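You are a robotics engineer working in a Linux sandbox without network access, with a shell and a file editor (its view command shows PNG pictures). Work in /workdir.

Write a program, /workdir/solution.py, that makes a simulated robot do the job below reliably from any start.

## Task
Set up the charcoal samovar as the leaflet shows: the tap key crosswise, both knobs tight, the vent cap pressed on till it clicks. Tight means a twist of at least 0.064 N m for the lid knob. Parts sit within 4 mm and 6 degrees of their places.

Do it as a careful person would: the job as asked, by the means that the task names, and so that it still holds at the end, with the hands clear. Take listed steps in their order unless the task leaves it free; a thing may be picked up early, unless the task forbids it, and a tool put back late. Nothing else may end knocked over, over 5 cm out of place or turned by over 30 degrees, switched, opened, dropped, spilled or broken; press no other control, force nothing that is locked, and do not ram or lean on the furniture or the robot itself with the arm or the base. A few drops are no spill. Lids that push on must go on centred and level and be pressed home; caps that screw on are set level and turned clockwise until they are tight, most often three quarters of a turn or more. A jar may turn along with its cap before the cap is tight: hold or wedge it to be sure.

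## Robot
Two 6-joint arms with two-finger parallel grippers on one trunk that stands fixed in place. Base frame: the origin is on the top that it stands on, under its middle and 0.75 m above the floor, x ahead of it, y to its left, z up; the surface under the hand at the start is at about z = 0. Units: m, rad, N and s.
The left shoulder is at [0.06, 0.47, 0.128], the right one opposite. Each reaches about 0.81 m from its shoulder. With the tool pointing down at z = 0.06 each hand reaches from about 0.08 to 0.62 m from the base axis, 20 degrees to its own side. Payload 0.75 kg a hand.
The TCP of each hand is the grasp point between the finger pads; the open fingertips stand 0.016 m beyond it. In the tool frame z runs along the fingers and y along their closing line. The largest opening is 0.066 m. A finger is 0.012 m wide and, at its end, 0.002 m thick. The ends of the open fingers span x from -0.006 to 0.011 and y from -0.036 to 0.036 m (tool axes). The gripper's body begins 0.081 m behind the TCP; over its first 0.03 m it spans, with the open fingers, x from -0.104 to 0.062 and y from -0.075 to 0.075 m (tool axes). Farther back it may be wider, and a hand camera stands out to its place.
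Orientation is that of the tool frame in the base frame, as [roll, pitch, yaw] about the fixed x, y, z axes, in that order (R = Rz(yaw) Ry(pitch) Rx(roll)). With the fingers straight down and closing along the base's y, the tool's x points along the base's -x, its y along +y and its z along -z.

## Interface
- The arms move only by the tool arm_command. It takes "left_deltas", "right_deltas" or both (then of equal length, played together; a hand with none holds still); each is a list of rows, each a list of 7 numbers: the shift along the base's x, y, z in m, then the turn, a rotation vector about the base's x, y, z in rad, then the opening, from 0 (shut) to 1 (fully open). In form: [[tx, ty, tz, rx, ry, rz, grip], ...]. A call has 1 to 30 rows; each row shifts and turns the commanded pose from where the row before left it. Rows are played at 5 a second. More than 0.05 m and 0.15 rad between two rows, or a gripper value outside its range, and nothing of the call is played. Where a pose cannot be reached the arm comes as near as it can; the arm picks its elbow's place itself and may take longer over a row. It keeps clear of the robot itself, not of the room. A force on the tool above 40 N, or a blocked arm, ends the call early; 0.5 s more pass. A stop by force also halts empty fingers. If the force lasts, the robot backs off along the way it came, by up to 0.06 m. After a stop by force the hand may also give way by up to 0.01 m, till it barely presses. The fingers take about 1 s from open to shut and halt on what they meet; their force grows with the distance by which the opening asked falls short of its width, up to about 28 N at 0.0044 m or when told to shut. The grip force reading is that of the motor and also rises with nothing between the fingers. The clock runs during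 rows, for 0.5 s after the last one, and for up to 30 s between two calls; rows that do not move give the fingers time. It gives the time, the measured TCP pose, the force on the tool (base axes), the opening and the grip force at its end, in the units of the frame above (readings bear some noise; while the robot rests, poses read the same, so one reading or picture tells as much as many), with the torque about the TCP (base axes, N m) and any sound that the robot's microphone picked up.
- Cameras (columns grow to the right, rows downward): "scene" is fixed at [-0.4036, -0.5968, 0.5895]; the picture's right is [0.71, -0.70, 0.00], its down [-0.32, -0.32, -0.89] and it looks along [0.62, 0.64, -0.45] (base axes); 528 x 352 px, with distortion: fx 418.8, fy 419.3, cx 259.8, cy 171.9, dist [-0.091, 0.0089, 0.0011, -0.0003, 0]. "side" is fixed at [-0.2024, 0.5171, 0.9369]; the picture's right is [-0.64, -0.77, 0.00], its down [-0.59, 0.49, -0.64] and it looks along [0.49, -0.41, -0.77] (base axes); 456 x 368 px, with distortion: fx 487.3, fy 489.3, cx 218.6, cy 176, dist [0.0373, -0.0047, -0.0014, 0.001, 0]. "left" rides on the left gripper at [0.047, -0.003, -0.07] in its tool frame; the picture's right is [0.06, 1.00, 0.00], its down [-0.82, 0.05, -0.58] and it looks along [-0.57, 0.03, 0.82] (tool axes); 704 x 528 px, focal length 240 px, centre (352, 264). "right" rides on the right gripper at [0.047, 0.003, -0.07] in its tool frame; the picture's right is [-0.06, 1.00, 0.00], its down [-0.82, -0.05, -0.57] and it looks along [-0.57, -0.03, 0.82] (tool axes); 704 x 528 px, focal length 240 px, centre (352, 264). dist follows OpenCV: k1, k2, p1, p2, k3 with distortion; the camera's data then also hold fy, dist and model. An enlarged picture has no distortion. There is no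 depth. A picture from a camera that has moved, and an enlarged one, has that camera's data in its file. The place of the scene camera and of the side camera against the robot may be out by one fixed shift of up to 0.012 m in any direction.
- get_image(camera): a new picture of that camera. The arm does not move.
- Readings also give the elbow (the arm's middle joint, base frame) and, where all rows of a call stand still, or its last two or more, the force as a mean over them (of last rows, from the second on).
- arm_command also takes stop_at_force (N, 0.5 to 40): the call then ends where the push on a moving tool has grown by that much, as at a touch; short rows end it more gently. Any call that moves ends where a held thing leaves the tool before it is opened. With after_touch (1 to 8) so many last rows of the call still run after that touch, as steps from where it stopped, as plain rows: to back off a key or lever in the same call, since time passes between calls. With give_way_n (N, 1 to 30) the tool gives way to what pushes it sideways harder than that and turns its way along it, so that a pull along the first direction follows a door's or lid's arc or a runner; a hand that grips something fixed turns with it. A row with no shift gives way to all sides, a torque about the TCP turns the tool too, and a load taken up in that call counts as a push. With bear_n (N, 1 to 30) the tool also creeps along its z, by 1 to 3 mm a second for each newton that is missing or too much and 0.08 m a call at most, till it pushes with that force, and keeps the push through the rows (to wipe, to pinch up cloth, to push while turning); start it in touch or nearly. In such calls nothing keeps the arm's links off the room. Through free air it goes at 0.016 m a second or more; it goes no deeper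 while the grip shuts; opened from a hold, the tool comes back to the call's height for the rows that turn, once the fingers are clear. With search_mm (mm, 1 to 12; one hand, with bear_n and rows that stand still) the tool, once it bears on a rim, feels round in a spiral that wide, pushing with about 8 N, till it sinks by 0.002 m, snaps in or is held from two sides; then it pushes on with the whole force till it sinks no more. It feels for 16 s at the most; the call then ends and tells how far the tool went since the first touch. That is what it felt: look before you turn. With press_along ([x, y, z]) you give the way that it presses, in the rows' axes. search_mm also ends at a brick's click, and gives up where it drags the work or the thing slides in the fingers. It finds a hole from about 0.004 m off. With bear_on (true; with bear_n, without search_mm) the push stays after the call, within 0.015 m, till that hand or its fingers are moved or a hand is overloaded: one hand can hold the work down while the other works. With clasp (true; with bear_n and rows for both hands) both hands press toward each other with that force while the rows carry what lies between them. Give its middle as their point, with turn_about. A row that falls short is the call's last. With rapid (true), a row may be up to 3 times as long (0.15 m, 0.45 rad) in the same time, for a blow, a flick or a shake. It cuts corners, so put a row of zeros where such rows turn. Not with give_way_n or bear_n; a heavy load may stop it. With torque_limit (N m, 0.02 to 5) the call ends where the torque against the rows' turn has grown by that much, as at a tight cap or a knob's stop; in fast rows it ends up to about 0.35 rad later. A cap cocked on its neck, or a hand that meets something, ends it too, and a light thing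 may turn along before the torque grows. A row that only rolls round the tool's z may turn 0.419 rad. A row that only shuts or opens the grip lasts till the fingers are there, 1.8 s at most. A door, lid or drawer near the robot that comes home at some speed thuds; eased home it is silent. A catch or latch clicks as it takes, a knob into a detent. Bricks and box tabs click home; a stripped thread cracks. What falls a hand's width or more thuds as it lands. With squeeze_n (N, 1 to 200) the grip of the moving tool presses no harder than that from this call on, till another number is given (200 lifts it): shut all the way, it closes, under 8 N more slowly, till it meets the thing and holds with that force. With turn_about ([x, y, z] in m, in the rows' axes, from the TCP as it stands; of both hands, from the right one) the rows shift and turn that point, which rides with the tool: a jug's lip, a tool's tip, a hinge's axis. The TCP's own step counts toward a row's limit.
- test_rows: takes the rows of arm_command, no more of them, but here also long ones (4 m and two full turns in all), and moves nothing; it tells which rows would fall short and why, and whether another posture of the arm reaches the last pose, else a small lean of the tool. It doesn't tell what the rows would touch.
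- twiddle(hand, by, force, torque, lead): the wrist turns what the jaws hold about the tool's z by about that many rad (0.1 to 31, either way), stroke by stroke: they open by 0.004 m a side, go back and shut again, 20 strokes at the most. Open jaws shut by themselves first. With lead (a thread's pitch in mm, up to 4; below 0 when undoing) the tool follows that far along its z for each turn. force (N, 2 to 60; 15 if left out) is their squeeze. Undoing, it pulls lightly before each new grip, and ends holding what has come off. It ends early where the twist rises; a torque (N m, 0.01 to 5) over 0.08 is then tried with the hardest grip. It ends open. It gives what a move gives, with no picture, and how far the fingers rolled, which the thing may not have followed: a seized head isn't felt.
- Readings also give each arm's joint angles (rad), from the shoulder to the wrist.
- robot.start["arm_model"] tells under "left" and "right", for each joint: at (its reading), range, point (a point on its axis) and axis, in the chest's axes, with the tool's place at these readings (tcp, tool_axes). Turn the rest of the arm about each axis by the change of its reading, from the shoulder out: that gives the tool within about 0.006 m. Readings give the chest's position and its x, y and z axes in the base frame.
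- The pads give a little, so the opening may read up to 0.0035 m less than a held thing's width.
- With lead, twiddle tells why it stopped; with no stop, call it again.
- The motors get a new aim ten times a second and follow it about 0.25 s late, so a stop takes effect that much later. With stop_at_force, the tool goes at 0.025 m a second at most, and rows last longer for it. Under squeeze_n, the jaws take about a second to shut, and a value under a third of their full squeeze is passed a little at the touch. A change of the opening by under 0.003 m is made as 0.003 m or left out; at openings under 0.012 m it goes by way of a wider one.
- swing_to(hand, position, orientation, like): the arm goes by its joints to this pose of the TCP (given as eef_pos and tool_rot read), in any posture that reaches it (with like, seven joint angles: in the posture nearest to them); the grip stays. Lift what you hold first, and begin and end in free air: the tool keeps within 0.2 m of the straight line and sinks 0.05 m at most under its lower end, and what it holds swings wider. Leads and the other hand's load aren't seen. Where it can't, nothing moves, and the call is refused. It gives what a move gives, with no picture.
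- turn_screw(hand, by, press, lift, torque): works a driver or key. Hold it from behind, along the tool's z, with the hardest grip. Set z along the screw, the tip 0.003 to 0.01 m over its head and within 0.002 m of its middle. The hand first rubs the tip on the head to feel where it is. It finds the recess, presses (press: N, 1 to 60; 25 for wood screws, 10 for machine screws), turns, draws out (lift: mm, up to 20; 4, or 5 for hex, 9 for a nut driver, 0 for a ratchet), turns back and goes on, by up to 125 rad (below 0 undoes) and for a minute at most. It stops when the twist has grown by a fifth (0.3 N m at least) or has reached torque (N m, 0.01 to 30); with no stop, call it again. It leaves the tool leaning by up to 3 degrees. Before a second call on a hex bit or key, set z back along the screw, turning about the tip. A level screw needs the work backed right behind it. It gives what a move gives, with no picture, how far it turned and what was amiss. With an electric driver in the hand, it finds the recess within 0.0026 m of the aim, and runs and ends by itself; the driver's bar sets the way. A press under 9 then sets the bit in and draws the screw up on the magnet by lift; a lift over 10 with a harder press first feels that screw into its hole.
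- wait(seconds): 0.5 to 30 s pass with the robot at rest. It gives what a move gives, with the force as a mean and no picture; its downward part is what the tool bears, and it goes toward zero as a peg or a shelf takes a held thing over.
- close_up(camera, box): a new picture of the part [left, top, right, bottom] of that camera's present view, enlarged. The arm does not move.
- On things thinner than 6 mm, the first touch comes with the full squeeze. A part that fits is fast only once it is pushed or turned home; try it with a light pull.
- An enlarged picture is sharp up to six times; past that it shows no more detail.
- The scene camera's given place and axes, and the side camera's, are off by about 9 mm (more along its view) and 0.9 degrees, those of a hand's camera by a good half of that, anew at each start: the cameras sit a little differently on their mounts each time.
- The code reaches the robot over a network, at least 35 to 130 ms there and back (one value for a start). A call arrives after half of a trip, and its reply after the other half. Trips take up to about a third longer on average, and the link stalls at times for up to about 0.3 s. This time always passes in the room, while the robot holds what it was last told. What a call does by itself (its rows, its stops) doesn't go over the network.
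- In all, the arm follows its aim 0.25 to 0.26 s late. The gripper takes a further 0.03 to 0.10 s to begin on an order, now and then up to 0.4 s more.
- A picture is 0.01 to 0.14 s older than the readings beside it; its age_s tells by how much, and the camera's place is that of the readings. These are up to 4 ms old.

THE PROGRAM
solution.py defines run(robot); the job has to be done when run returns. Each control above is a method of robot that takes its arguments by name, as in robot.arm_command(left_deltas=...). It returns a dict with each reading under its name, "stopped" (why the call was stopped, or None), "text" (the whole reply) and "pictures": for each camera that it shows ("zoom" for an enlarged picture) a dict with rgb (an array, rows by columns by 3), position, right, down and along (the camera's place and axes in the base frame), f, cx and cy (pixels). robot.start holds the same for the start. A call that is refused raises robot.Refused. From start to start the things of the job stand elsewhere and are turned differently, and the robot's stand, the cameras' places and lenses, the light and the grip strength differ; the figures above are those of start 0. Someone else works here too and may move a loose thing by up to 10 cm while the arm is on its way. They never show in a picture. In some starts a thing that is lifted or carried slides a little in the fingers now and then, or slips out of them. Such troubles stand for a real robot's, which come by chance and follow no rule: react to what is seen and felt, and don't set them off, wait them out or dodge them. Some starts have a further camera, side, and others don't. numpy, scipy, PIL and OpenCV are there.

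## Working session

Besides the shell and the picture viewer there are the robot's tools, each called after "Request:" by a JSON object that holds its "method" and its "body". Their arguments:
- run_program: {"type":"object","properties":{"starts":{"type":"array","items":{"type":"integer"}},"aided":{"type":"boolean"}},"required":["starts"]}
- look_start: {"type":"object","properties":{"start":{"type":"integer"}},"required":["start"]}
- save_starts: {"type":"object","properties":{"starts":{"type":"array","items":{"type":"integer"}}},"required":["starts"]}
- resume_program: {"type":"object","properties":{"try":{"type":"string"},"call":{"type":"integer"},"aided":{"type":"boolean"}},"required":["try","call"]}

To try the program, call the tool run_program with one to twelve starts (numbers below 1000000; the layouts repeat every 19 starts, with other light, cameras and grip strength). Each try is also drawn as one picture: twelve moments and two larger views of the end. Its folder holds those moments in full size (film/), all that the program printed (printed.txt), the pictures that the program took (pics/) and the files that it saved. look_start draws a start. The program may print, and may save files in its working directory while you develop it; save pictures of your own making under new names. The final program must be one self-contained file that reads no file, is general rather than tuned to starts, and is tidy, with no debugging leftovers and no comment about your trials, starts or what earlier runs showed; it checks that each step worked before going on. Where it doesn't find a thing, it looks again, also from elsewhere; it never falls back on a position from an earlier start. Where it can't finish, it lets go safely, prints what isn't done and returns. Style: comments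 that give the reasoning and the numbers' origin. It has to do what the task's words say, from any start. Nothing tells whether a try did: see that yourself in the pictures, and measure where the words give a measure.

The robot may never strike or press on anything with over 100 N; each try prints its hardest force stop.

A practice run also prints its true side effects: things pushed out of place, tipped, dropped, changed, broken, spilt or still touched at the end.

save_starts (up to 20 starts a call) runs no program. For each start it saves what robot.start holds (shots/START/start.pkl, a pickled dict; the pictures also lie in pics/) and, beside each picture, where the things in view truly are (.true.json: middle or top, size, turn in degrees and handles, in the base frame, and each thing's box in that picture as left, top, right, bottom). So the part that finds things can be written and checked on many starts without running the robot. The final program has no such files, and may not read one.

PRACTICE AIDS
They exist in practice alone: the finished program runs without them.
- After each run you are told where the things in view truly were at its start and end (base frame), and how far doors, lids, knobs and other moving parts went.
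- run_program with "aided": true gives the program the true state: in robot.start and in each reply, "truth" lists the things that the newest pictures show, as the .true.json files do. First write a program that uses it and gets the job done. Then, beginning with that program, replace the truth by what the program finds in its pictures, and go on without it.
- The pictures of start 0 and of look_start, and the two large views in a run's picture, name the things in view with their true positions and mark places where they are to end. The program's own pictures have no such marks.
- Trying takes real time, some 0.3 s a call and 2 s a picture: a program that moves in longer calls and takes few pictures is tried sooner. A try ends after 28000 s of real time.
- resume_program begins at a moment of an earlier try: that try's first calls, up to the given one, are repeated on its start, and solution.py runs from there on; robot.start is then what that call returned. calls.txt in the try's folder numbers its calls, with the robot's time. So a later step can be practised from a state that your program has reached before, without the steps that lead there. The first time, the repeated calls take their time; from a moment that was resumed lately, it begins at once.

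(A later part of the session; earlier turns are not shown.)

```bash
cd /workdir; cat src/g_eyes.py src/h_plans.py
```

```text
# ---------------------------------------------------------------- looking

def framed(things):
    """Points round these things, with a margin, for a close-up to show."""
    points = np.vstack([apply(thing.pose, thing.skin(thing.radius / 3)) for thing in things])
    out = points - points.mean(0)
    return points + 0.3 * out + 0.008 * unit(out)


class Eyes:
    """Takes pictures with the hand cameras and keeps the world up to date."""

    # Postures of the left arm (the right one's are their mirror images) that show every spot of the
    # table at least four times and bend each joint enough to tell its error from the others'.
    SURVEY = np.array([
        [-1.57, 0.25, 1.09, 0.71, 1.72, -1.29], [-0.73, 0.16, 1.23, -0.75, 1.77, -1.32],
        [-0.85, 0.27, 0.91, 0.42, 1.94, -1.88], [-1.13, -0.68, 1.70, -0.20, 1.65, -1.78],
        [0.05, -0.25, 1.41, -0.29, 1.98, -1.64], [0.16, -0.65, 2.52, -0.94, 1.53, -1.24],
        [-1.40, -0.75, 2.22, 0.09, 1.69, -0.17], [-1.67, -0.01, 1.52, 0.09, 1.97, 0.28],
        [-1.69, 0.02, 1.80, 0.14, 1.56, 1.77], [-1.50, 0.19, 1.18, 0.71, 1.61, 1.62],
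        [-1.48, -0.74, 1.88, 0.46, 1.79, 1.35], [-0.01, 0.06, 1.30, -0.84, 1.97, 1.40],
        [0.17, -0.44, 2.39, -0.90, 1.81, 1.79], [-0.13, -0.72, 2.60, -0.88, 0.92, 1.73]])
    REST = np.array([-0.3, -0.7, 1.85, 0, 1.75, 0])  # folded up beside its foot, out of the way

    def __init__(self, body, world):
        self.body, self.world = body, world

    def go(self, arm, q, rest=0):
        if not arm.sure:
            self.body.sync(arm)
        stopped = self.body.follow(arm, self.world.route(arm, q), rest=rest)
        if stopped:
            raise Trouble(f"the {arm.name} arm was stopped on its way: {stopped}")

    def park(self, arm):
        q = self.REST * arm.mirror
        if abs(arm.q - q).max() > 0.1:
            self.go(arm, q)

    def nearer(self, point):
        return min(self.body.arms, key=lambda arm: np.linalg.norm(arm.shoulder - point))

    def picture(self, arm, points=None):
        """The whole view of the arm's camera, or a close-up of these points."""
        if points is None:
            picture = self.body.robot.get_image(camera=arm.name)["pictures"][arm.name]
        else:
            pixels = wide_pixels(arm.tool() @ arm.mount(), points)
            low, high = pixels.min(0), pixels.max(0)
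            # A sixth of the picture's width is as far as enlarging helps.
            half = np.array([4, 3]) * np.clip(((high - low) / [8, 6]).max(), 14.75, 88)
            middle = np.clip((low + high) / 2, half, [704, 528] - half)
            picture = self.body.robot.close_up(
                camera=arm.name, box=[*map(float, middle - half), *map(float, middle + half)])["pictures"]["zoom"]
        return View(arm, self.body.other(arm), picture)

    def viewpoint(self, arm, points, rise, earlier=(), bearing=None):
        """A posture from which the arm's camera sees these points well.

        It looks down at about the angle rise, and from as far round from the earlier views as it
        can. Returns how good it is and the posture.
        """
        random, count = self.world.random, 4000
        middle = (points.min(0) + points.max(0)) / 2
        nearest = max(0.13, 2.2 * np.linalg.norm(points - middle, axis=1).max())
        away = nearest + random.uniform(0, 0.16, count)
        slope = np.clip(rise + random.normal(0, 12 * DEG, count), 0, 88 * DEG)
        ways = around(np.cos(slope), random.uniform(-np.pi, np.pi, count), np.sin(slope))
        # The fingers fill the lower half of the picture, so aim with a spot in the upper half.
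        cameras = (about(2, np.arctan2(ways[:, 1], ways[:, 0])) @ about(1, -np.pi / 2 - slope)
                   @ about(2, random.uniform(-np.pi, np.pi, count))
                   @ about(0, -random.uniform(14, 32, count) * DEG) @ about(1, random.uniform(-25, 25, count) * DEG))
        cameras[:, :3, 3] = middle + away[:, None] * ways
        tools = cameras @ inv(arm.mount())
        qs = arm.solve(tools)
        # The calibration holds best with the hand pointing down, as in the survey.
        cost = ((away - nearest) / 0.15 + abs(slope - rise) / (30 * DEG) + 0.1 * abs(qs - arm.q).sum(1)
                + 1.5 * np.maximum(0, tools[:, 2, 2] + 0.7) + arm.strain(qs))
        for view in earlier:
            cost += 2.5 * (ways @ unit(view.eye - middle)) ** 4
        order = np.argsort(cost)[:min(400, np.isfinite(cost).sum())]
        things = self.world.scene(arm.held and arm.held.name)
        other = self.body.other(arm)
        best = (np.inf, None)
        for some in np.array_split(order, 16):
            if len(some) and cost[some[0]] < best[0]:
                for k in some[self.world.clearance(arm, qs[some], held=arm.held) > 0.022]:
                    if cost[k] < best[0]:
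                        blocking = things + arm_things(arm, qs[k], arm.gap)[:2] + arm_things(other, other.q, other.gap)
                        seen = in_sight(points, cameras[k], blocking)
                        best = min(best, (cost[k] + 5 * (1 - seen.mean()), qs[k]), key=lambda pair: pair[0])
        return best

    def look(self, things, rises, arms, earlier=()):
        """Close-ups of these things from several sides."""
        views = list(earlier)
        points = np.vstack([apply(t.pose, t.skin(t.radius / 3)) for t in things])
        for rise in rises:
            (cost, q), arm = min([(self.viewpoint(arm, points, rise * DEG, views), arm) for arm in arms],
                                 key=lambda choice: choice[0][0])
            if q is not None:
                self.go(arm, q, rest=2)
                views.append(self.picture(arm, framed(things)))
        return views[len(earlier):]

    def look_round(self, thing, rises):
        """Close-ups of a thing by the nearer hand, with the other out of the way."""
        arm = self.nearer(thing.middle)
        self.park(self.body.other(arm))
        return self.look([thing], rises, [arm])

    def survey(self, arms):
        views = []
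        for arm in arms:
            self.park(self.body.other(arm))
            for q in self.SURVEY * arm.mirror:
                if self.world.clearance(arm, q)[0] > 0.01:
                    self.go(arm, q, rest=2)
                    views.append(self.picture(arm))
        return views

    def take_stock(self, parts):
        """Calibrate the arms, then find the leaflet, the samovar, the board and these parts."""
        world, arms = self.world, self.body.arms
        # Till something is known, stay out of the room that the job's things could take up.
        world.things = {"unknown": Thing("unknown", [
            block((140, 800), (-250, 250), (0, 255)), block((340, 800), (-600, 600), (0, 265)),
            block((-100, 800), (-350, 350), (0, 100)), block((150, 800), (-600, 600), (0, 100))])}
        views = self.survey(arms)
        self.park(arms[1])
        leaflet = leaning_board(calibrate(arms, views))
        world.things = {leaflet.name: leaflet} if leaflet else {}
        others = world.blinds()
        # Only the samovar's brass stands higher than 0.1 m.
        place = Votes(views, BRASS, others, (0, -0.4, 0.1), (0.6, 0.4, 0.26), 0.008).peaks(0.075, 1)[0]
        samovar = SAMOVAR.at(shift(*place, 0.008))
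        best = clearest(samovar, views, others, 8)
        samovar = fit(samovar, best, others, (25, 18, 12, 8, 5, 3), samovar.solids[:1], (15 * MM, 1 * DEG))
        samovar = spun(samovar, best[:5], others)
        if agreement(samovar, best, others, blur=0.8 * MM).mean() < 0.35:
            raise Trouble("the samovar isn't to be seen")
        board = BOARD.at(shift(samovar.pose[:3, 3]) @ about(2, yaw_of(samovar.pose)) @ shift(-0.035, 0, 0))
        board = fit(board, views, [samovar, *others], (20, 12, 6, 3, 2))
        level = shift(*board.pose[:2, 3], samovar.pose[2, 3]) @ about(2, yaw_of(board.pose))
        world.floor = level[2, 3] - 0.008
        for thing in (samovar, BOARD.at(level), STAND.at(level)):
            world.things[thing.name] = thing
        for part in parts:
            world.things[part.name] = self.sightings(part, views)[0]
        for part in sorted(parts, key=lambda part: -world.things[part.name].middle[1]):
            self.find(part.name)

    def sightings(self, part, views):
        """Where the part's colour shows in these views apart from what is known; likeliest first."""
        floor = self.world.floor
        votes = Votes(views, part.colour, self.world.blinds(part.name, STAND.name), (-0.1, -0.5, floor),
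                      (0.65, 0.5, floor + 2 * part.centre[2] + 0.03), np.clip(part.radius / 12, 3 * MM, 10 * MM))
        guesses = [votes.guess(part, place, floor) for place in votes.peaks(part.radius, 5)]
        return [thing for _, thing in sorted(guesses, key=lambda guess: -guess[0])]

    def inspect(self, guess):
        """The part, exactly, if it lies about where it is guessed to."""
        world = self.world
        world.things[guess.name] = guess
        views = self.look_round(guess, (70, 45, 45))
        span = 0.012 + 0.2 * guess.radius
        guesses = [guess, *ways_to_lie(guess, guess.middle[:2], world.floor + 0.005)]
        thing, merit = recognise(guesses, views, world.blinds(guess.name), (span, span, 0.007))
        return thing if merit > SURE else None

    def locate(self, part, base, views):
        """The part and how sure that is, measured against the thing (named) that it sits on or is to go on.

        Each picture is first shifted so that it agrees on that thing, so the arms' errors drop out.
        """
        world = self.world
        others = [*world.blinds(base, part.name), part]
        anchor = world.things[base] = fit(world.things[base], views, others, (4, 3, 2, 1.2), doubt=(2 * MM, 1 * DEG))
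        for view in views:
            there = fit(anchor, [view], others, (1.5, 1), doubt=(0.7 * MM, 0.15 * DEG))
            view.shift(anchor.pose @ inv(there.pose))
        seen, merit = recognise([part], views, world.blinds(part.name), (0.009, 0.009, 0.007), spin=False)
        log(' locate', part.name, between(part.pose, seen.pose) * 1e3, merit, 'base', agreement(anchor, views, others).mean())
        keep(views, [anchor, seen])
        return seen, merit

    def review(self):
        """Look at the samovar again in case it was pushed. What sits on it has gone with it."""
        world = self.world
        old = world.things[SAMOVAR.name]
        views = self.look_round(old, (35, 35, 35))
        new = fit(old, views, world.blinds(old.name), (12, 8, 5, 3, 2, 1.2))
        log('review', between(old.pose, new.pose) * 1e3, agreement(new, views, world.blinds(old.name)).mean())
        for thing in list(world.things.values()):
            if thing is old or (thing.grips and thing.middle[2] > world.floor + 0.1):
                world.things[thing.name] = thing.at(new.pose @ inv(old.pose) @ thing.pose)

    def find(self, name):
        """Look closely at a part; if it isn't where it was, look for it everywhere."""
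        world = self.world
        last = world.things[name]
        thing = self.inspect(last)
        for _ in range(2):
            if not thing:
                guesses = self.sightings(last, self.survey(self.body.arms))
                thing = next(filter(None, map(self.inspect, guesses[:3])), None)
        if not thing:
            raise Trouble(f"the {name} isn't to be seen")
        world.things[name] = thing
        return thing


# ---------------------------------------------------------------- choosing grasps

LIFT = 0.035  # a part first goes straight up by this much: the key's stem clears its stand


class Seat:
    """Where a part belongs: on which thing, and where in that thing's frame.

    The last depth of the way down leads it in. All parts stand parallel to the samovar.
    """

    def __init__(self, base, offset, depth):
        self.base, self.offset, self.depth = base, offset, depth
        self.rise = depth + 0.012

    def pose(self, world):
        samovar = world.things[SAMOVAR.name].pose
        return shift(apply(world.things[self.base].pose, self.offset) - samovar[:3, 3]) @ samovar


class Grasps:
    """All ways to hold a part with the closing line across its axis.

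    Each is the tool's pose in the part's frame. Those of one group differ only by a turn of the
    part that leaves it looking the same, so a part taken with one may be set down with another.
    """

    def __init__(self, part):
        self.part, rows = part, []
        bearings = np.arange(0, 360, 15)
        for grip, (height, width, allowed) in enumerate(part.grips):
            fingers = np.vstack([points + [0, side * width * MM / 2, 0]
                                 for points, side in zip(World.FINGER_POINTS, (1, -1))])
            # The pads' middle line is 2.5 mm off the TCP. Deep grips are firmer, shallow ones reach lower.
            for lean, depth, bearing in itertools.product(range(-105, 106, 5), (7, 10, 13), allowed or bearings):
                pose = (about(2, bearing * DEG) @ shift(0, 0, height * MM) @ about(1, lean * DEG) @ DOWN
                        @ shift(-2.5 * MM, 0, -depth * MM))
                if part.at(inv(pose)).distance(fingers).min() > -0.6 * MM:
                    rows.append((pose, width * MM, abs(lean) / 45 + (depth - 7) / 8,
                                 hash((grip, lean, depth, bearing % part.symmetry))))
        self.poses, self.widths, self.costs, self.groups = map(np.array, zip(*rows))


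class Station:
    """A place where an arm takes a part or sets it down, and what each grasp costs there."""

    BACK = 0.035  # the hand comes and goes along its fingers by this much

    def __init__(self, world, arm, grasps, pose, rise):
        self.world, self.arm, self.grasps, self.pose = world, arm, grasps, pose
        self.rise = rise  # the part goes up or comes down by this much
        tools = pose @ grasps.poses
        self.qs = arm.solve(np.array([tools, tools @ shift(0, 0, -0.01), tools @ shift(0, 0, -self.BACK),
                                      shift(0, 0, rise) @ tools]))
        self.rough = np.where(abs(self.qs - self.qs[0]).max((0, 2)) < 0.7, arm.strain(self.qs).max(0), np.inf)
        self.known = {}

    def best(self, members):
        """The least cost among these grasps of one group, the grasp, and the gap to open to."""
        members = members[np.isfinite(self.rough[members])]
        key = self.grasps.groups[members[0]]
            self.known[key] = self.weigh(members)

    def weigh(self, members):
        world, arm, part = self.world, self.arm, self.grasps.part
        width, options = self.grasps.widths[members[0]], []
        about_it = world.imagine(part.at(self.pose))
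        for gap in sorted({min(FULL_GAP, width + extra) for extra in (0.008, 0.016, 0.03)}):
            room = about_it.clearance(arm, self.qs[:3, members].reshape(-1, 6), gap, alone=True).reshape(3, -1)
            free = (room > [[1.2 * MM], [1.5 * MM], [1.5 * MM]]).all(0)
            members, room = members[free], room[:, free]
            options += zip(self.rough[members] + tightness(room).sum(0), members, itertools.repeat(gap))
            if not len(members):
                break
        for cost, k, gap in sorted(options)[:6]:
            held = part.at(inv(self.grasps.poses[k]))
            if not self.rise or world.clearance(arm, self.qs[3, k], width, held, [part.name], True)[0] > 4 * MM:
                return cost, k, gap
        return np.inf, None, None


def tightness(room):
    return 3 * MM / (room + 1 * MM)


class Move:
    """One carry of a part: the arm, the part in the tool frame, where it goes, the gaps at both ends."""

    def __init__(self, cost, start, end, taken, put):
        grasps = start.grasps
        self.cost, self.arm, self.width = cost, start.arm, grasps.widths[taken[1]]
        self.grasp = grasps.poses[taken[1]]
        self.goal = end.pose @ grasps.poses[put[1]] @ inv(self.grasp)
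        self.origin, self.lift, self.gaps = start.pose, start.rise, (taken[2], put[2])


def best_move(starts, ends):
    """The cheapest carry from one station to the other (given for each arm), or None."""
    best = None
    for start, end in zip(starts, ends):
        grasps = start.grasps
        groups = [np.flatnonzero(grasps.groups == group) for group in np.intersect1d(
            *[grasps.groups[np.isfinite(station.rough)] for station in (start, end)])]
        bounds = [grasps.costs[g[0]] + start.rough[g].min() + end.rough[g].min()
                  + 5 * tightness(min(0.012, (FULL_GAP - grasps.widths[g[0]]) / 2)) for g in groups]
        found = 0
        for k in np.argsort(bounds):
            if best and (bounds[k] > best.cost or found > 12):
                break
            put = end.best(groups[k])
            taken = start.best(groups[k]) if np.isfinite(put[0]) else put
            cost = grasps.costs[groups[k][0]] + taken[0] + put[0]
            found += np.isfinite(cost)
            if cost < (best.cost if best else np.inf):
                best = Move(cost, start, end, taken, put)
    return best


def plan(world, part, goal, rise):
    """The next carry on the part's way to its goal, and whether it gets it there.

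    If no grasp fits both ends, the part is first stood on a free spot of the board.
    """
    grasps = Grasps(part)

    def stations(pose, rise):
        return [Station(world, arm, grasps, pose, rise) for arm in world.arms]

    starts, ends = stations(part.pose, max(LIFT, rise)), stations(goal, rise)
    move = best_move(starts, ends)
    if move:
        return move, True
    board, options = world.things["board"], []
    foot = part.solids[0].outline[part.solids[0].outline[:, 1] == 0, 0].max()
    skin = part.skin(part.radius / 6)
    for _ in range(150):
        spot = (board.pose @ shift(*world.random.uniform(-1, 1, 2) * (BOARD_HALF - foot - 0.012), 0)
                @ about(2, world.random.uniform(-np.pi, np.pi)))
        if min(thing.distance(apply(spot, skin)).min() for thing in world.blinds(part.name)) > 0.025:
            there = stations(spot, LIFT)
            onward = best_move(there, ends)
            move = onward and best_move(starts, there)
            if move:
                options.append((move.cost + onward.cost + 3 * np.linalg.norm(spot[:3, 3] - part.middle), move))
            if len(options) == 5:
                break
    if not options:
        raise Trouble(f"no grasp takes the {part.name} to its place")
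    return min(options, key=lambda option: option[0])[1], False


def plumb(arm, point):
    """Joint angles that put the TCP at a point, pointing down as steeply as the arm's reach allows."""
    toward = unit((arm.shoulder - point) * [1, 1, 0])
    for lean in np.arange(0, 25, 0.5) * DEG:
        q = arm.solve(shift(point) @ turn(lean * np.cross(UP, toward)) @ about(2, np.arctan2(-toward[1], -toward[0])) @ DOWN)
        if q[2] > arm.low[2] + 0.1:
            return q
    raise Trouble(f"the {arm.name} arm can't reach there from above")


def handle_grasp(world, arm):
    """The arm's grasp of the samovar by the nearer handle, and its gap. It leaves the room above the lid free."""
    place = shift(-0.03, 0.104 * np.sign(arm.shoulder[1]), 0.152) @ about(1, np.pi / 2)
    grasps, pose = Grasps(HANDLE), world.things["samovar"].pose @ place
    station = Station(world, arm, grasps, pose, 0)
    station.rough += 5 * np.linalg.norm((place @ grasps.poses)[:, :3, 2] - [0, -np.sign(place[1, 3]), -0.4], axis=1)
    _, k, gap = station.weigh(np.argsort(station.rough)[:min(300, np.isfinite(station.rough).sum())])
    if k is None:
        raise Trouble(f"the {arm.name} hand has no room at the samovar's handle")
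    return place @ grasps.poses[k], gap


def stroke_range(world, arm, knob):
    """The widest range of the wrist's roll in which fingers round the knob pass the chimney and all else."""
    rolls = np.arange(-2.6, 2.61, 0.1)
    qs = np.c_[np.tile(plumb(arm, apply(knob.pose, [0, 0, 0.03]))[:5], (len(rolls), 1)), rolls]
    free = world.clearance(arm, qs, 0.031, without=[knob.name]) > 3.5 * MM
    runs = [run for run in np.split(rolls[free], np.flatnonzero(np.diff(rolls[free]) > 0.15) + 1) if len(run) > 7]
    if not runs:
        raise Trouble(f"the {arm.name} hand has no room to turn the {knob.name}")
    return max(runs, key=lambda run: len(run) - 3 * abs(run.mean()))[[0, -1]]
```

```bash
cd /workdir; cat src/i_hands.py src/j_job.py; cat dev/devlib.py
```

```text
# ---------------------------------------------------------------- taking and setting down

class Hands:
    """Takes parts, sets them down, screws and presses them, all by sight."""

    def __init__(self, body, world, eyes):
        self.body, self.world, self.eyes = body, world, eyes

    def reach(self, arm, pose):
        """Go to a tool pose by a clear way."""
        q = arm.solve(pose)
        if not np.isfinite(q).all():
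            raise Trouble(f"the {arm.name} arm can't reach there")
        self.eyes.go(arm, q, rest=2)

    def sight(self, arm, part):
        """The part as this arm's own camera sees it from close by: what is left of the arm's errors drops out."""
        view = self.eyes.picture(arm, framed([part]))
        others = self.world.blinds(part.name)
        seen = fit(part, [view], others, (3, 2, 1), doubt=(0.7 * MM, 0.5 * DEG))
        log(' sight', part.name, between(part.pose, seen.pose) * 1e3, agreement(seen, [view], others).mean())
        if agreement(seen, [view], others).mean() < 0.35:
            keep([view], [seen])
            raise Trouble(f"the {part.name} is no longer where it was")
        return seen

    def clasp(self, arm, part, grasp, gap):
        """Close the fingers on a part. Returns it, with its pose in the tool frame."""
        body, back = self.body, shift(0, 0, -Station.BACK)
        body.grip(arm, gap)
        self.reach(arm, part.pose @ grasp @ back)
        body.settle(arm, part.pose @ grasp @ back)
        part = self.sight(arm, part)
        if not body.glide(arm, part.pose @ grasp):
            raise Trouble(f"the fingers met something on their way to the {part.name}")
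        body.settle(arm, part.pose @ grasp)
        log(' at', between(arm.tool(), part.pose @ grasp) * 1e3)
        held = inv(arm.tool()) @ part.pose
        body.grip(arm, 0)
        log(' gap', arm.gap * 1e3)
        return part.at(shift(0, -apply(held, part.centre)[1], 0) @ held)  # the jaws centre it

    def withdraw(self, arm, gap):
        """Open the fingers and draw them back."""
        if arm.held:
            self.world.things[arm.held.name] = arm.held.at(arm.tool() @ arm.held.pose)
            arm.held = None
        self.body.grip(arm, gap)
        self.body.glide(arm, arm.tool() @ shift(0, 0, -Station.BACK), last=5 * MM)

    def take(self, part, move):
        arm = move.arm
        self.eyes.park(self.body.other(arm))
        held = self.clasp(arm, part, move.grasp, move.gaps[0])
        if not -5 * MM < arm.gap - move.width < 2 * MM:
            raise Trouble(f"the {part.name} wasn't gripped")
        arm.held = held
        del self.world.things[part.name]

    def measure(self, arm, seat, rises):
        """See, with both hands' cameras, how the part sits in the fingers and where its seat is."""
        other = self.body.other(arm)
        part = arm.held.at(arm.tool() @ arm.held.pose)
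        shown = [part, part.at(seat.pose(self.world))]
        own = self.eyes.picture(arm, framed(shown))
        views = [own] + self.eyes.look(shown, rises, [other], [own])
        self.eyes.park(other)
        seen, merit = self.eyes.locate(part, seat.base, views)
        if merit < 0.35:
            raise Trouble(f"the {part.name} isn't in the hand as it should be")
        arm.held = seen.at(inv(arm.tool()) @ seen.pose)

    def put(self, move, seat):
        """Set the held part down in its seat, and let go only once it is seen to be in."""
        body, world, arm = self.body, self.world, move.arm
        spin = inv(seat.pose(world)) @ move.goal

        def tool(height):
            goal = shift(0, 0, height) @ seat.pose(world) @ spin
            if arm.held.round:  # how it is spun in the hand doesn't matter
                goal = goal @ about(2, yaw_of(move.grasp @ arm.held.pose))
            return goal @ inv(arm.held.pose)

        self.reach(arm, tool(seat.rise))
        for _ in range(3):
            body.settle(arm, tool(seat.depth + 0.007), arm.held.pose)
            self.measure(arm, seat, (20, 20))
            body.settle(arm, tool(seat.depth + 0.004), arm.held.pose)
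            log(' hover', between(arm.tool() @ arm.held.pose, tool(seat.depth + 0.004) @ arm.held.pose) * 1e3)
            try:
                there = body.glide(arm, tool(-0.001), arm.held.pose, stride=3 * MM)
                log(' down', there, between(arm.tool() @ arm.held.pose, tool(0) @ arm.held.pose) * 1e3)
                self.measure(arm, seat, (20,))
                miss = between(seat.pose(world), arm.tool() @ arm.held.pose)
                log(' miss', miss * 1e3)
                if miss[2] < np.clip(0.4 * seat.depth, 2 * MM, 4 * MM) and np.hypot(*miss[:2]) < 3.5 * MM:
                    return self.withdraw(arm, move.gaps[1])
            finally:
                if self.holds(move):
                    height = tool(seat.depth + 0.007)[2, 3] - arm.tool()[2, 3]
                    body.glide(arm, shift(0, 0, height) @ arm.tool(), arm.held.pose, last=4 * MM)
        raise Trouble(f"the {arm.held.name} doesn't go in")

    @staticmethod
    def holds(move):
        return move.arm.held and move.arm.gap > 0.3 * move.width

    def put_back(self, move):
        """After a mishap: set the part down where it came from, or note that it is lost."""
        arm = move.arm
        if self.holds(move):
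            self.reach(arm, shift(0, 0, move.lift) @ move.origin @ move.grasp)
            self.body.glide(arm, move.origin @ move.grasp, arm.held.pose, stride=6 * MM)
        elif arm.held:  # it will have fallen about straight down
            fall = apply(arm.tool(), arm.held.middle)[2] - self.world.floor - arm.held.centre[2] - 0.008
            self.world.things[arm.held.name] = arm.held.at(shift(0, 0, -fall) @ arm.tool() @ arm.held.pose, rough=True)
            arm.held = None
        if arm.held or self.world.clearance(arm, arm.q)[0] < 0.01:
            self.withdraw(arm, move.gaps[0])

    def carry(self, part, move, seat):
        arm = move.arm
        try:
            self.take(part, move)
            self.body.glide(arm, shift(0, 0, move.lift) @ arm.tool(), arm.held.pose, last=6 * MM)
            self.put(move, seat)
        except Trouble:
            self.put_back(move)
            raise

    def swivel(self, part, angle):
        """Turn a part about its axis where it stands."""
        grasps = Grasps(part)
        move = best_move(*[[Station(self.world, arm, grasps, part.pose @ about(2, a), 0) for arm in self.body.arms]
                           for a in (0, angle)])
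        if not move:
            raise Trouble(f"no grasp turns the {part.name}")
        arm = move.arm
        log('swivel', arm.name, move.cost, 'lean', np.arccos(-move.grasp[2, 2]) / DEG, np.array(move.gaps) * 1e3)
        try:
            self.take(part, move)
            self.body.glide(arm, arm.tool() @ arm.held.pose @ about(2, angle) @ inv(arm.held.pose), arm.held.pose)
        finally:
            self.withdraw(arm, move.gaps[0])

    @contextlib.contextmanager
    def steadied(self, part):
        """While one hand holds the samovar's handle, the other, nearer to the part, may work on it.

        The samovar is light and tall: 1.5 N sideways at its lid tip it over.
        """
        body, worker = self.body, self.eyes.nearer(part.middle)
        holder = body.other(worker)
        self.eyes.park(worker)
        grasp, gap = handle_grasp(self.world, holder)
        try:
            self.clasp(holder, self.world.things[SAMOVAR.name], grasp, gap)
            if not 0.011 < holder.gap < 0.019:
                raise Trouble("the samovar's handle wasn't gripped")
            yield worker
        finally:
            if np.linalg.norm(worker.tool()[:3, 3] - part.middle) < 0.045:
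                if worker.gap > 0.004:
                    body.grip(worker, 0.036)
                q = np.r_[plumb(worker, worker.tool()[:3, 3] + 0.028 * UP)[:5], worker.q[5]]
                body.glide(worker, worker.tool(q), last=5 * MM)
            if self.world.clearance(holder, holder.q, alone=True)[0] < 0.015:
                self.withdraw(holder, gap)

    def hover(self, arm, part, height, roll):
        """Point the open hand down at a part on the lid from above. Returns the joint angles that
        put the TCP at this height over its underside."""
        def posture(part, height):
            return np.r_[plumb(arm, apply(part.pose, [0, 0, height]))[:5], roll]

        self.body.grip(arm, 0.04)
        self.eyes.go(arm, posture(part, height + 0.025), rest=2)
        self.body.settle(arm, arm.tool(posture(part, height + 0.025)))
        return posture(self.sight(arm, part), height)

    def screw(self, knob):
        """Turn a knob that stands on its stud till it is tight."""
        body = self.body

        def stroke(first, last, pace, twist):
            body.grip(arm, 0.031)
            body.roll(arm, first)
            body.settle(arm, arm.tool(np.r_[q[:5], first]), within=1 * MM)
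            if not 0.02 < body.grip(arm, 0) < 0.027:
                raise Trouble(f"the {knob.name} isn't between the fingers")
            at = between(arm.tool(q), arm.tool())[:3] * 1e3
            body.bear(arm, 10)  # more than the shoulder's friction hides, so that the lid isn't lifted
            stopped = body.roll(arm, last, pace, torque_limit=twist)
            log('  stroke', body.robot.n, arm.q[5] - first, body.reply[arm.name + '_ft_torque'][2], bool(stopped), at, between(arm.tool(q), arm.tool())[:3] * 1e3, tilt_of(arm.tool() @ DOWN) / DEG, arm.gap * 1e3)
            if not stopped:
                body.bear(arm, -10)
            return stopped

        with self.steadied(knob) as arm:
            low, high = stroke_range(self.world, arm, knob)
            middle = (low + high) / 2
            q = self.hover(arm, knob, 0.031, middle)
            body.glide(arm, arm.tool(q))
            # The knob runs freely for four turns. Its twist rises over the last half radian, to 0.1 N m,
            # and then it stops dead; the pads slip at 0.2 N m, before the thread comes to harm.
            turned = 0
            while not (stroke(low, high, 0.1, 0.05) and stroke(middle - 0.3, middle + 0.3, 0.025, 0.12)):
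                turned += high - low
                if turned > 45:
                    raise Trouble(f"the {knob.name} doesn't get tight")

    def press(self, cap):
        """Press the cap, which stands on the vent, with the shut fingertips till it clicks."""
        body = self.body
        with self.steadied(cap) as arm:
            q = self.hover(arm, cap, 0.022 + 0.016, plumb(arm, cap.middle)[5])
            touch = arm.tool(q) @ shift(-2.5 * MM, 0, 0)
            body.grip(arm, 0)
            body.glide(arm, touch @ shift(0, 0, -3 * MM))
            body.settle(arm, touch @ shift(0, 0, -3 * MM))
            body.glide(arm, touch)
            force = 0
            # Fingers that sink further than the cap can have slid off it.
            while not body.clicked and force < 30 and touch[2, 3] - arm.tool()[2, 3] < 0.008:
                body.bear(arm, 3)
                force += 3
                log('  press', force, between(touch, arm.tool())[:3] * 1e3, np.array(body.reply[arm.name + '_mean force']))
            body.bear(arm, -force)
        if not body.clicked:
            raise Trouble("the vent cap doesn't click")


# ---------------------------------------------------------------- the job

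KNOBS = [KNOB.at(np.eye(4), "first knob"), KNOB.at(np.eye(4), "second knob")]
LID_TOP = 0.011

# Where each part rests when it is merely set down. A knob then stands 3.5 mm over the lid.
SEATS = {
    KEY.name: Seat(SAMOVAR.name, (-SOCKET, 0, 0.094), 0.023),
    LID.name: Seat(SAMOVAR.name, (0, 0, 0.179), 0.047),
    KNOBS[0].name: Seat(LID.name, (0, -STUD, LID_TOP + 0.0035), 0.007),
    KNOBS[1].name: Seat(LID.name, (0, STUD, LID_TOP + 0.0035), 0.007),
    CAP.name: Seat(LID.name, (-VENT, 0, LID_TOP + 0.0015), 0.0075),
    CROWN.name: Seat(SAMOVAR.name, (0, 0, 0.2077), 0.026),
    POT.name: Seat(CROWN.name, (0, 0, 0.032), 0.007),
    POT_LID.name: Seat(POT.name, (0, 0, 0.0683), 0.0067)}


class Job:
    """The leaflet's steps, each checked by sight before the next begins."""

    # Well within the 4 mm and 6 degrees that are asked for, and well over what the pictures can be off.
    SHIFT, ANGLE = 2.8 * MM, 3.5 * DEG

    def __init__(self, body, world):
        self.body, self.world = body, world
        self.eyes = Eyes(body, world)
        self.hands = Hands(body, world, self.eyes)
        lid = LID.name
        self.steps = [
            ("find the parts", self.begin, None),
            ("put the tap key in crosswise", self.install, KEY.name),
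            ("put the ring lid on", self.install, lid),
            *[(f"screw the {knob.name} tight", self.tighten, knob.name) for knob in KNOBS],
            ("set the ring lid straight", self.install, lid),  # it turns a little with the knobs
            ("press the vent cap on", self.click, CAP.name),
            *[(f"put the {part.name} on", self.install, part.name) for part in (CROWN, POT, POT_LID)],
            ("see that the tap key is still crosswise", self.install, KEY.name)]

    def begin(self, _):
        self.eyes.take_stock([LID, CROWN, POT, POT_LID, KEY, *KNOBS, CAP])
        things = self.world.things
        for knob, found in zip(KNOBS, sorted([things[knob.name] for knob in KNOBS], key=lambda knob: knob.middle[1])):
            things[knob.name] = knob.at(found.pose)  # each goes on the stud at its own side

    def miss(self, name):
        """The pose of a part as seen from its seat; None if it isn't thereabouts."""
        world, seat = self.world, SEATS[name]
        part = world.things[name]
        if part.rough or np.linalg.norm(part.pose[:3, 3] - seat.pose(world)[:3, 3]) > 0.03:
            return None
        seen, merit = self.eyes.locate(part, seat.base, self.eyes.look_round(part, (40, 25, 25)))
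        if merit < SURE:
            raise Trouble(f"the {name} isn't seen in its place")
        world.things[name] = seen
        if seat.base == LID.name:
            # A stud under a part is hidden, but the part shows how far the lid has turned:
            # it can't stand upright within 10 mm of the stud unless it is on it.
            lid = world.things[LID.name]
            place = apply(inv(lid.pose), seen.pose[:3, 3])
            angle = wrap(np.arctan2(place[1], place[0]) - np.arctan2(seat.offset[1], seat.offset[0]))
            if abs(angle) * STUD < 0.0095 and tilt_of(seen.pose) < self.ANGLE:
                log(' lid turned', angle / DEG)
                world.things[LID.name] = lid.at(lid.pose @ about(2, angle))
        miss = inv(seat.pose(world)) @ seen.pose
        log('check', name, miss[:3, 3] * 1e3, tilt_of(miss) / DEG, 0 if part.round else yaw_of(miss) / DEG)
        return miss

    def install(self, name):
        """Get a part into its seat, by way of the board if it needs another grasp."""
        world, seat = self.world, SEATS[name]
        for _ in range(5):
            miss = self.miss(name)
            if miss is None or max(np.hypot(*miss[:2, 3]), miss[2, 3]) > self.SHIFT or tilt_of(miss) > self.ANGLE:
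                part = self.eyes.find(name) if miss is None else world.things[name]
                move, final = plan(world, part, seat.pose(world), seat.rise)
                log(name, move.arm.name, final, move.cost, 'lean', np.arccos(-move.grasp[2, 2]) / DEG, np.array(move.gaps) * 1e3)
                rest = Seat(BOARD.name, (inv(world.things[BOARD.name].pose) @ move.goal)[:3, 3], 0)
                self.hands.carry(part, move, seat if final else rest)
                continue
            part = world.things[name]
            turned = 0 if part.round else wrap(yaw_of(miss) * 360 / part.symmetry) * part.symmetry / 360
            if abs(turned) < self.ANGLE:
                return
            self.hands.swivel(part, -turned)
        raise Trouble(f"the {name} doesn't stay in its place")

    def fasten(self, name, height):
        """From now on the part is one with the lid."""
        things = self.world.things
        things[LID.name] = things[LID.name].joined(things.pop(name), (*SEATS[name].offset[:2], height))

    def tighten(self, name):
        self.install(name)
        self.hands.screw(self.world.things[name])
        miss = self.miss(name)
        if miss is None or miss[2, 3] > -0.002:
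            raise Trouble(f"the {name} has stopped short of the lid")
        self.fasten(name, LID_TOP)

    def click(self, name):
        self.body.clicked = False
        self.install(name)
        if not self.body.clicked:
            self.hands.press(self.world.things[name])
        self.fasten(name, LID_TOP + 0.001)

    def attempt(self, step, name):
        """Do a step; after a mishap, look at things afresh and begin it again. Tells if it got done."""
        for tries in range(6):
            try:
                if tries and SAMOVAR.name in self.world.things:
                    self.eyes.review()
                step(name)
                return True
            except (Trouble, self.body.robot.Refused) as trouble:
                print("Mishap:", trouble)
        return False

    def work(self, first=0):
        for k, (what, step, name) in list(enumerate(self.steps))[first:]:
            if not self.attempt(step, name):
                print("Not done:", "; ".join(what for what, _, _ in self.steps[k:]))
                break
            print("Done:", what)
            save(self.body, self.world, f's{k + 1}')
        for arm in self.body.arms:
            with contextlib.suppress(Trouble):
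                self.eyes.park(arm)


def run(robot):
    body = Body(Counting(robot))
    Job(body, World(body.arms)).work()
import glob
for _f in sorted(glob.glob('/workdir/src/*.py')): exec(compile(open(_f).read(),_f,'exec'))
np.set_printoptions(precision=2,suppress=True,linewidth=200)
import pickle,os,sys,time
def save_views(views,path):
    pickle.dump([dict(arm=v.arm.name,rgb=v.rgb,focal=v.focal,centre=v.centre,q=v.q,post=[(a.name,q,g) for a,q,g in v.postures],errors={a.name:a.errors for a,_,_ in v.postures}) for v in views],open(path,'wb'))
def load_views(path,s=0):
    st=pickle.load(open(f'/workdir/shots/{s%19}/start.pkl','rb')); A={n:Arm(n,st) for n in('left','right')}; out=[]
    for d in pickle.load(open(path,'rb')):
        for n in A: A[n].errors=d['errors'][n]
        v=View.__new__(View); v.arm=A[d['arm']]; v.rgb,v.focal,v.centre,v.q=d['rgb'],d['focal'],d['centre'],d['q']; v.postures=[(A[n],q,g) for n,q,g in d['post']]
        v.smooth=cv2.GaussianBlur(v.rgb,(0,0),.8); v.place(); out.append(v)
    return list(A.values()),out
def truth(s):
    import json
    T={}
    for f in glob.glob(f'/workdir/shots/{s%19}/pics/*.true.json'):
        d=json.load(open(f))
        for t in (d if isinstance(d,list) else d['things']): T[(t['name'],tuple(t['centre']))]=t
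    return list(T.values())
def recast(arms,views):
    for arm in arms:
        grey=np.log(np.median([v.smooth[400:460,150:200] for v in views if v.arm is arm],(0,1,2))+8); arm.cast=grey-grey.mean()
NAMES={'samovar':'charcoal samovar','tap key':'tap key','ring lid':'ring lid','knob':'lid knob','vent cap':'steam vent cap','crown':'samovar crown','teapot':'small teapot','teapot lid':'small teapot lid'}
def versus(t,T,off=0):
    n=NAMES[t.name.replace('left ','').replace('right ','').replace('second ','').replace('first ','')]; sk=t.skin(.003); c=apply(t.pose,(sk.min(0)+sk.max(0))/2)-off
    b=min([x for x in T if x['name']==n],key=lambda x:np.linalg.norm(x['centre']-c)); return (c-b['centre'])*1e3,round(tilt_of(t.pose)/DEG),b['tilt'],round(wrap(yaw_of(t.pose)-(b['yaw']+90)*DEG)/DEG)
PARTS=dict(lid=LID,crown=CROWN,pot=POT,potlid=POT_LID,key=KEY,knob1=KNOB,knob2=KNOB,cap=CAP,samovar=SAMOVAR,board=BOARD)
PROTO={t.name:t for t in (SAMOVAR,BOARD,STAND,KEY,LID,KNOB,CAP,CROWN,POT,POT_LID)}
def proto(n): return PROTO['knob' if 'knob' in n else n]
def log(*a): print(*[np.round(x,1) if isinstance(x,np.ndarray) else round(float(x),2) if isinstance(x,(float,np.floating)) else x for x in a],flush=True)
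_K=[0]
def keep(views,things):
    _K[0]+=1; save_views(views,f'k{_K[0]}.pkl'); pickle.dump(([(t.name,t.pose) for t in things],[v.pose for v in views]),open(f'k{_K[0]}t.pkl','wb'))
class Counting:
    def __init__(s,robot,start=None,n=0): s._r=robot; s.start=start or robot.start; s.n=n; s.Refused=robot.Refused
    def __getattr__(s,k):
        f=getattr(s._r,k)
        def g(**a):
            r=f(**a); s.n+=1
            if k not in('close_up','get_image','test_rows'):
                if 'out of reach' in r['text']: print('   #',s.n,[l for l in r['text'].split('\n') if 'out of reach' in l])
                t=' | '.join(l for l in r.get('text','').split('chest axes')[-1].split('\n')[1:] if 'so far' not in l)
                if t and 'twist' not in t and 'torque' not in t: print('   #',s.n,k,t[:160].replace('\n',' | '),flush=True)
            return r
        return g
def joined(l): return [('knob' if s.radius>.016 else 'vent cap',s.at[:3,3]) for s in l.solids[4:]] if l else []
def save(b,w,tag,**extra):
    pickle.dump(dict(n=b.robot.n,start={k:v for k,v in b.robot.start.items() if k!='pictures'},floor=w.floor,things={n:t.pose for n,t in w.things.items() if n!='leaflet'},joined=joined(w.things.get('ring lid')),
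      leaflet=np.vstack(w.things['leaflet'].solids[0].ends) if 'leaflet' in w.things else None,extra=extra,
      arms=[{**{k:getattr(a,k) for k in('errors','cast','q','gap','aim','slack','opening','sure')},'held':a.held and (a.held.name,a.held.pose)} for a in b.arms]),open(tag+'.state','wb')); print('saved',tag,'at call',b.robot.n,'t',b.reply['time_s'],flush=True)
def restore(robot,path):
    d=pickle.load(open(path,'rb')); b=Body(Counting(robot,d['start'],d['n']) if robot else type('R',(),dict(start=d['start']))); w=World(b.arms); w.floor=d['floor']
    for a,x in zip(b.arms,d['arms']):
        for k,v in x.items(): setattr(a,k,v)
        if a.held: a.held=proto(a.held[0]).at(a.held[1],a.held[0])
    w.things={n:proto(n).at(p,n) for n,p in d['things'].items()}
    for n,o in d.get('joined',[]): w.things['ring lid']=w.things['ring lid'].joined(PROTO[n],o)
    if d['leaflet'] is not None: w.things['leaflet']=Thing('leaflet',[Hull(d['leaflet']/MM)])
    return b,w,d['extra']
def pic_views(run,nums,arms,gap=.066):
    """views rebuilt from a run's pictures (other arm taken as parked)"""
    import json
    from PIL import Image
    out=[]
    for n in nums:
        f=glob.glob(f'{run}/pics/{n:03d}_*.png')[0]; d=json.load(open(f[:-3]+'json')); d=d.get('camera',d) if isinstance(d.get('camera'),dict) else d
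        p=dict(d,rgb=np.array(Image.open(f).convert('RGB'))); C=np.eye(4); C[:3]=np.transpose([p[k] for k in("right","down","along","position")])
        name=[x for x in('left','right') if x in os.path.basename(f) or x==d.get('of') or x==d.get('camera') or x in str(d.get('name',''))]
        best=None
        for a in arms:
            if name and a.name not in name: continue
            z=copy.copy(a); z.errors=np.zeros(17); z.low=z.low-.19; z.high=z.high+.06; q=z.solve(C@inv(Arm.CAMERA[a.name]))
            if np.isfinite(q).all() and (best is None or np.linalg.norm(a.shoulder-C[:3,3])<np.linalg.norm(best[0].shoulder-C[:3,3])): best=(a,q)
        a,q=best; o=arms[a is arms[0]]; a.q=q; a.gap=gap; o.q=Eyes.REST*o.mirror; out.append(View(a,o,p))
    return out
def pic_numbers(run,kind): return sorted(int(os.path.basename(f)[:3]) for k in kind for f in glob.glob(f'{run}/pics/*_{k}.png') if not os.path.basename(f).startswith('000'))
```

```bash
cd /workdir; ls runs | tail -5; grep -v stroke runs/035_start4/printed.txt | cut -c1-170 | head -150
```

```text
032_start0
033_start0
034_start0
035_start1
035_start4
Done: find the parts
saved s1 at call 168 t 277.5
tap key left True 1.04 lean 0.0 [66. 66.]
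 sight tap key [-0.1 -0.  -0.3 -5.2  1.8  0.1] 0.79
 at [ 0.2 -0.1  2.  -0.3 -5.5  2.2]
 gap 33.0
 locate tap key [  0.3  -1.5   1.  -47.   -9.5   1.7] 0.78 base 0.64
 hover [-0.   0.6  0.  12.7  3.4 -2.1]
 down True [  0.    1.   -0.4 -23.4  -1.1   2.6]
 locate tap key [-2.2  0.2 -1.4 18.9 26.8  4.7] 0.75 base 0.72
 miss [-0.6  0.6 -1.8 34.7 30.6  0.2]
 locate tap key [  1.9  -0.3  -0.9 -35.2 -30.9  -5.4] 0.76 base 0.61
check tap key [-0.1 -0.2 -2.2] 0.51 -0.6
Done: put the tap key in crosswise
saved s2 at call 263 t 435.2
ring lid left True 4.19 lean 30.0 [66. 66.]
 sight ring lid [-0.1 -0.1 -0.2 -4.   2.4  2.6] 0.64
 at [-0.4  0.6  0.5 -2.1  1.7 -1.3]
 gap 55.6
 locate ring lid [  0.5  -0.8  -1.1  -8.1   0.7 -36.4] 0.57 base 0.54
 hover [-0.3  0.   0.9 -7.2 -2.6  1.4]
 down False [ -0.2   1.6  -0.8 -40.7 -26.8  -0.2]
 locate ring lid [ -0.3   0.7  -0.1 -56.5 -24.3  25.4] 0.67 base 0.65
 miss [  0.1  -1.8   0.8 -10.1   4.2  25.4]
 locate ring lid [ 0.5  1.1 -0.6 -4.7 -3.1 -2.4] 0.7 base 0.6
check ring lid [ 0.3 -0.5  0.2] 0.32 1.51
Done: put the ring lid on
saved s3 at call 364 t 611.2
first knob right True 1.18 lean 5.0 [55. 55.]
 sight first knob [-1.   0.  -1.3 -0.3 -1.1  0. ] 0.72
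 at [ 0.3 -0.2  2.2 16.2  0.2 -2.7]
 gap 23.5
 locate first knob [-0.1 -1.6  1.2 -1.   7.2 -0. ] 0.7 base 0.86
 hover [ -0.5  -0.5   0.4  17.2 -10.8  -2.3]
 down False [ -1.1  -0.5  -0.6  24.3 -12.5   0.2]
 locate first knob [ -0.2   1.    0.6  -2.3 -39.8   0.8] 0.65 base 0.79
 miss [   1.1   -0.     0.5  -12.9  -34.4 -788.2]
 locate first knob [-0.4  0.2 -1.1 29.1 20.3  0.4] 0.78 base 0.83
 lid turned 1.09
check first knob [-0.   0.2 -0. ] 0.43 0
 sight samovar [  0.4  -1.9  -0.1 -12.   -3.    7.4] 0.52
 at [-0.1 -0.  -0.3 -3.9  4.1 -3.6]
 gap 15.7
 sight first knob [ 1.7  0.2 -0.3  1.2  1.8  0. ] 0.77
 locate first knob [ 1.6 -0.8 -3.3 -0.2 -2.  -0. ] 0.8 base 0.85
 lid turned 1.28
check first knob [-0.   0.2 -3.3] 0.54 0
Done: screw the first knob tight
saved s4 at call 654 t 1143.1
second knob right True 1.7 lean 25.0 [55. 55.]
 sight second knob [-0.1  0.2 -0.7 -0.7  0.4 -0. ] 0.73
 at [-0.2  0.5 -0.6 -1.7 -0.8  0.3]
 gap 23.2
 locate second knob [-0.1  0.2  0.4 -4.5  0.1  0. ] 0.65 base 0.78
 hover [ -1.   -0.6   0.7   7.5 -10.3  -7.4]
 down True [ -0.9   0.4   0.4  11.  -22.6 -14.2]
 locate second knob [  0.3   0.7   0.1  -0.5 -15.5   0.1] 0.74 base 0.8
 miss [   1.4    0.2   -0.1   -7.9   10.4 1324.9]
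 locate second knob [  0.6  -1.5  -0.3   7.1 -14.3   0.1] 0.77 base 0.81
 lid turned -1.99
check second knob [ 0.  -0.1 -0.2] 0.49 0
 sight samovar [ 0.1  2.7  0.2 14.  -3.8  4.3] 0.49
 at [-0.1  0.9  0.1  3.  -0.1 -8.9]
 gap 15.7
 sight second knob [ 0.2 -0.1 -0.6  0.2  0.5  0. ] 0.65
 locate second knob [-1.1  0.4 -3.4  6.3 -6.3  0.1] 0.73 base 0.83
 lid turned 2.48
check second knob [ 0.   0.  -3.4] 0.78 0
Done: screw the second knob tight
saved s5 at call 945 t 1707.9
 locate ring lid [-0.5  0.6 -0.1 -2.5  0.5  8.4] 0.68 base 0.58
check ring lid [-0.6  0.4  0.2] 0.7 5.01
swivel right 3.64 lean 15.0 [66. 66.]
 sight ring lid [-0.5  0.8  0.2  1.9 -1.7 -3.2] 0.66
 at [ 0.1  0.4  0.2  3.4  1.5 -0.5]
 gap 55.6
 locate ring lid [ -0.7  -1.1  -0.9   0.6 -12.1   5.5] 0.62 base 0.56
check ring lid [-1.6 -0.  -0.7] 0.61 1.11
Done: set the ring lid straight
saved s6 at call 992 t 1803.0
vent cap right True 3.74 lean 45.0 [46.9 46.9]
 sight vent cap [ 0.1 -0.3 -0.1  0.4 -1.3 -0.8] 0.87
 at [ 0.2  0.   0.2 -2.   0.  -5.3]
 gap 15.5
 locate vent cap [ -1.4   0.6   1.  -23.4 -22.2   0.1] 0.82 base 0.78
 hover [  0.5  -0.7  -0.1  24.8 -14.2  18.2]
 down False [  0.1  -0.1  -7.   39.7 -12.7  23.9]
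 locate vent cap [ 1.1  2.9 -6.1 82.  61.6 -3.3] 0.71 base 0.74
 miss [   0.5    2.2    1.1   32.4   80.7 -282.6]
 locate vent cap [ -0.8  -0.2  -1.2 -43.  -78.6  -0.4] 0.89 base 0.88
 lid turned -0.48
check vent cap [-0.7 -0.  -0.2] 0.23 0
 sight samovar [  1.   -1.8  -0.8 -12.2  -3.9   9.5] 0.52
 at [  0.6   0.3   1.4 -19.8  -1.2  -1.1]
 gap 15.7
 sight vent cap [ 0.3 -0.3 -0.2  0.1  0.6  0. ] 0.84
  press 3 [ 0.9  0.5 -0.2] [0.7 1.6 4.6]
  press 6 [0.8 0.4 0. ] [ -6.6 -12.4  -2.3]
   # 1106 arm_command heard: snap
  press 9 [ 1.3  0.2 -1.3] [ 7.5 11.6 20.9]
Done: press the vent cap on
saved s7 at call 1115 t 1995.4
crown left True 4.64 lean 30.0 [66. 66.]
 sight crown [-0.   0.   0.1 -0.9 -2.3 -0. ] 0.78
 at [-0.2 -0.5  1.7 -3.   9.6  0.2]
 gap 61.0
 locate crown [-0.   0.9  0.1  8.2  2.5 -0. ] 0.68 base 0.62
 hover [  0.9   0.2   1.3 -23.9 -11.3  -0.7]
 down True [ -0.4  -0.5   0.9 -54.5 -18.4  -3.3]
 locate crown [  0.7  -2.1   1.4 -68.9 -21.6  -0.4] 0.77 base 0.62
 miss [    0.4    -3.5    -1.7     4.8    11.7 -1305.4]
 locate crown [  2.8  -2.1  -1.4 -32.  -41.9  -0.4] 0.58 base 0.59
 hover [-0.1 -1.  -0.5 14.2 16.1 -3.5]
 down True [ -0.8   1.7   1.2 -18.9 -29.3  10.1]
 locate crown [ -1.3  -0.3  -0.9 -20.6 -21.1  -0.1] 0.77 base 0.77
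 miss [   -0.6    -0.5    -3.3     2.5     9.9 -1323.1]
Mishap: the left arm can't reach along its line
review [  1.8  -1.   -1.4   0.8 -11.5   1.1] 0.42
 locate crown [0.9 2.1 0.9 1.1 7.6 0.1] 0.76 base 0.67
check crown [ 0.1 -0.6 -2.8] 0.89 0
Done: put the crown on
saved s8 at call 1271 t 2247.7
teapot right True 3.43 lean 30.0 [66. 66.]
 sight teapot [ 0.4  0.2  0.4 -2.6  6.1 -7.5] 0.76
 at [ 0.5 -0.5  2.1 -4.8 -8.9 -8.3]
 gap 53.6
 locate teapot [-0.9 -0.2  0.2  0.6  9.9  3.7] 0.61 base 0.74
 hover [  2.   -0.5  -0.2  29.4 -20.7   9.6]
 down False [ -0.2   0.   -0.4  51.8 -22.6  14.3]
 locate teapot [  0.4   1.6   0.6  17.5 -14.8   5.7] 0.65 base 0.7
 miss [  0.3   1.8   1.1 -34.2   7.9  -8.7]
 locate teapot [ 1.2  0.  -1.6 22.   5.6  3.7] 0.59 base 0.73
check teapot [1.4 0.7 0.5] 1.04 -0.27
Done: put the teapot on
saved s9 at call 1359 t 2385.6
teapot lid right True 2.87 lean 35.0 [48. 48.]
 sight teapot lid [-0.9  0.  -1.1  2.4 -7.7 -1.8] 0.88
 at [-0.3  0.1 -0.2  9.  -6.  -0.8]
 gap 16.4
 locate teapot lid [ -0.1   0.5  -1.4   6.5 -10.8   0.1] 0.63 base 0.74
 hover [-0.7 -0.4  0.9 19.1 -4.7  0.6]
 down False [ -0.7  -0.   -1.4  36.2 -20.6   5.7]
 locate teapot lid [ 0.6  1.2 -1.4 38.  -7.1  0.1] 0.67 base 0.74
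 miss [  1.2   1.2  -0.4  -6.9   7.4 782. ]
 locate teapot lid [-0.  -4.  -0.2 -4.4  6.8  0.1] 0.6 base 0.57
check teapot lid [ 0.8 -1.  -0.9] 1.18 0
Done: put the teapot lid on
saved s10 at call 1451 t 2530.8
 locate tap key [-0.2  1.4  2.2 -5.9 12.8 -7.4] 0.76 base 0.58
check tap key [-0.1 -0.2 -2.3] 0.73 -0.7
```

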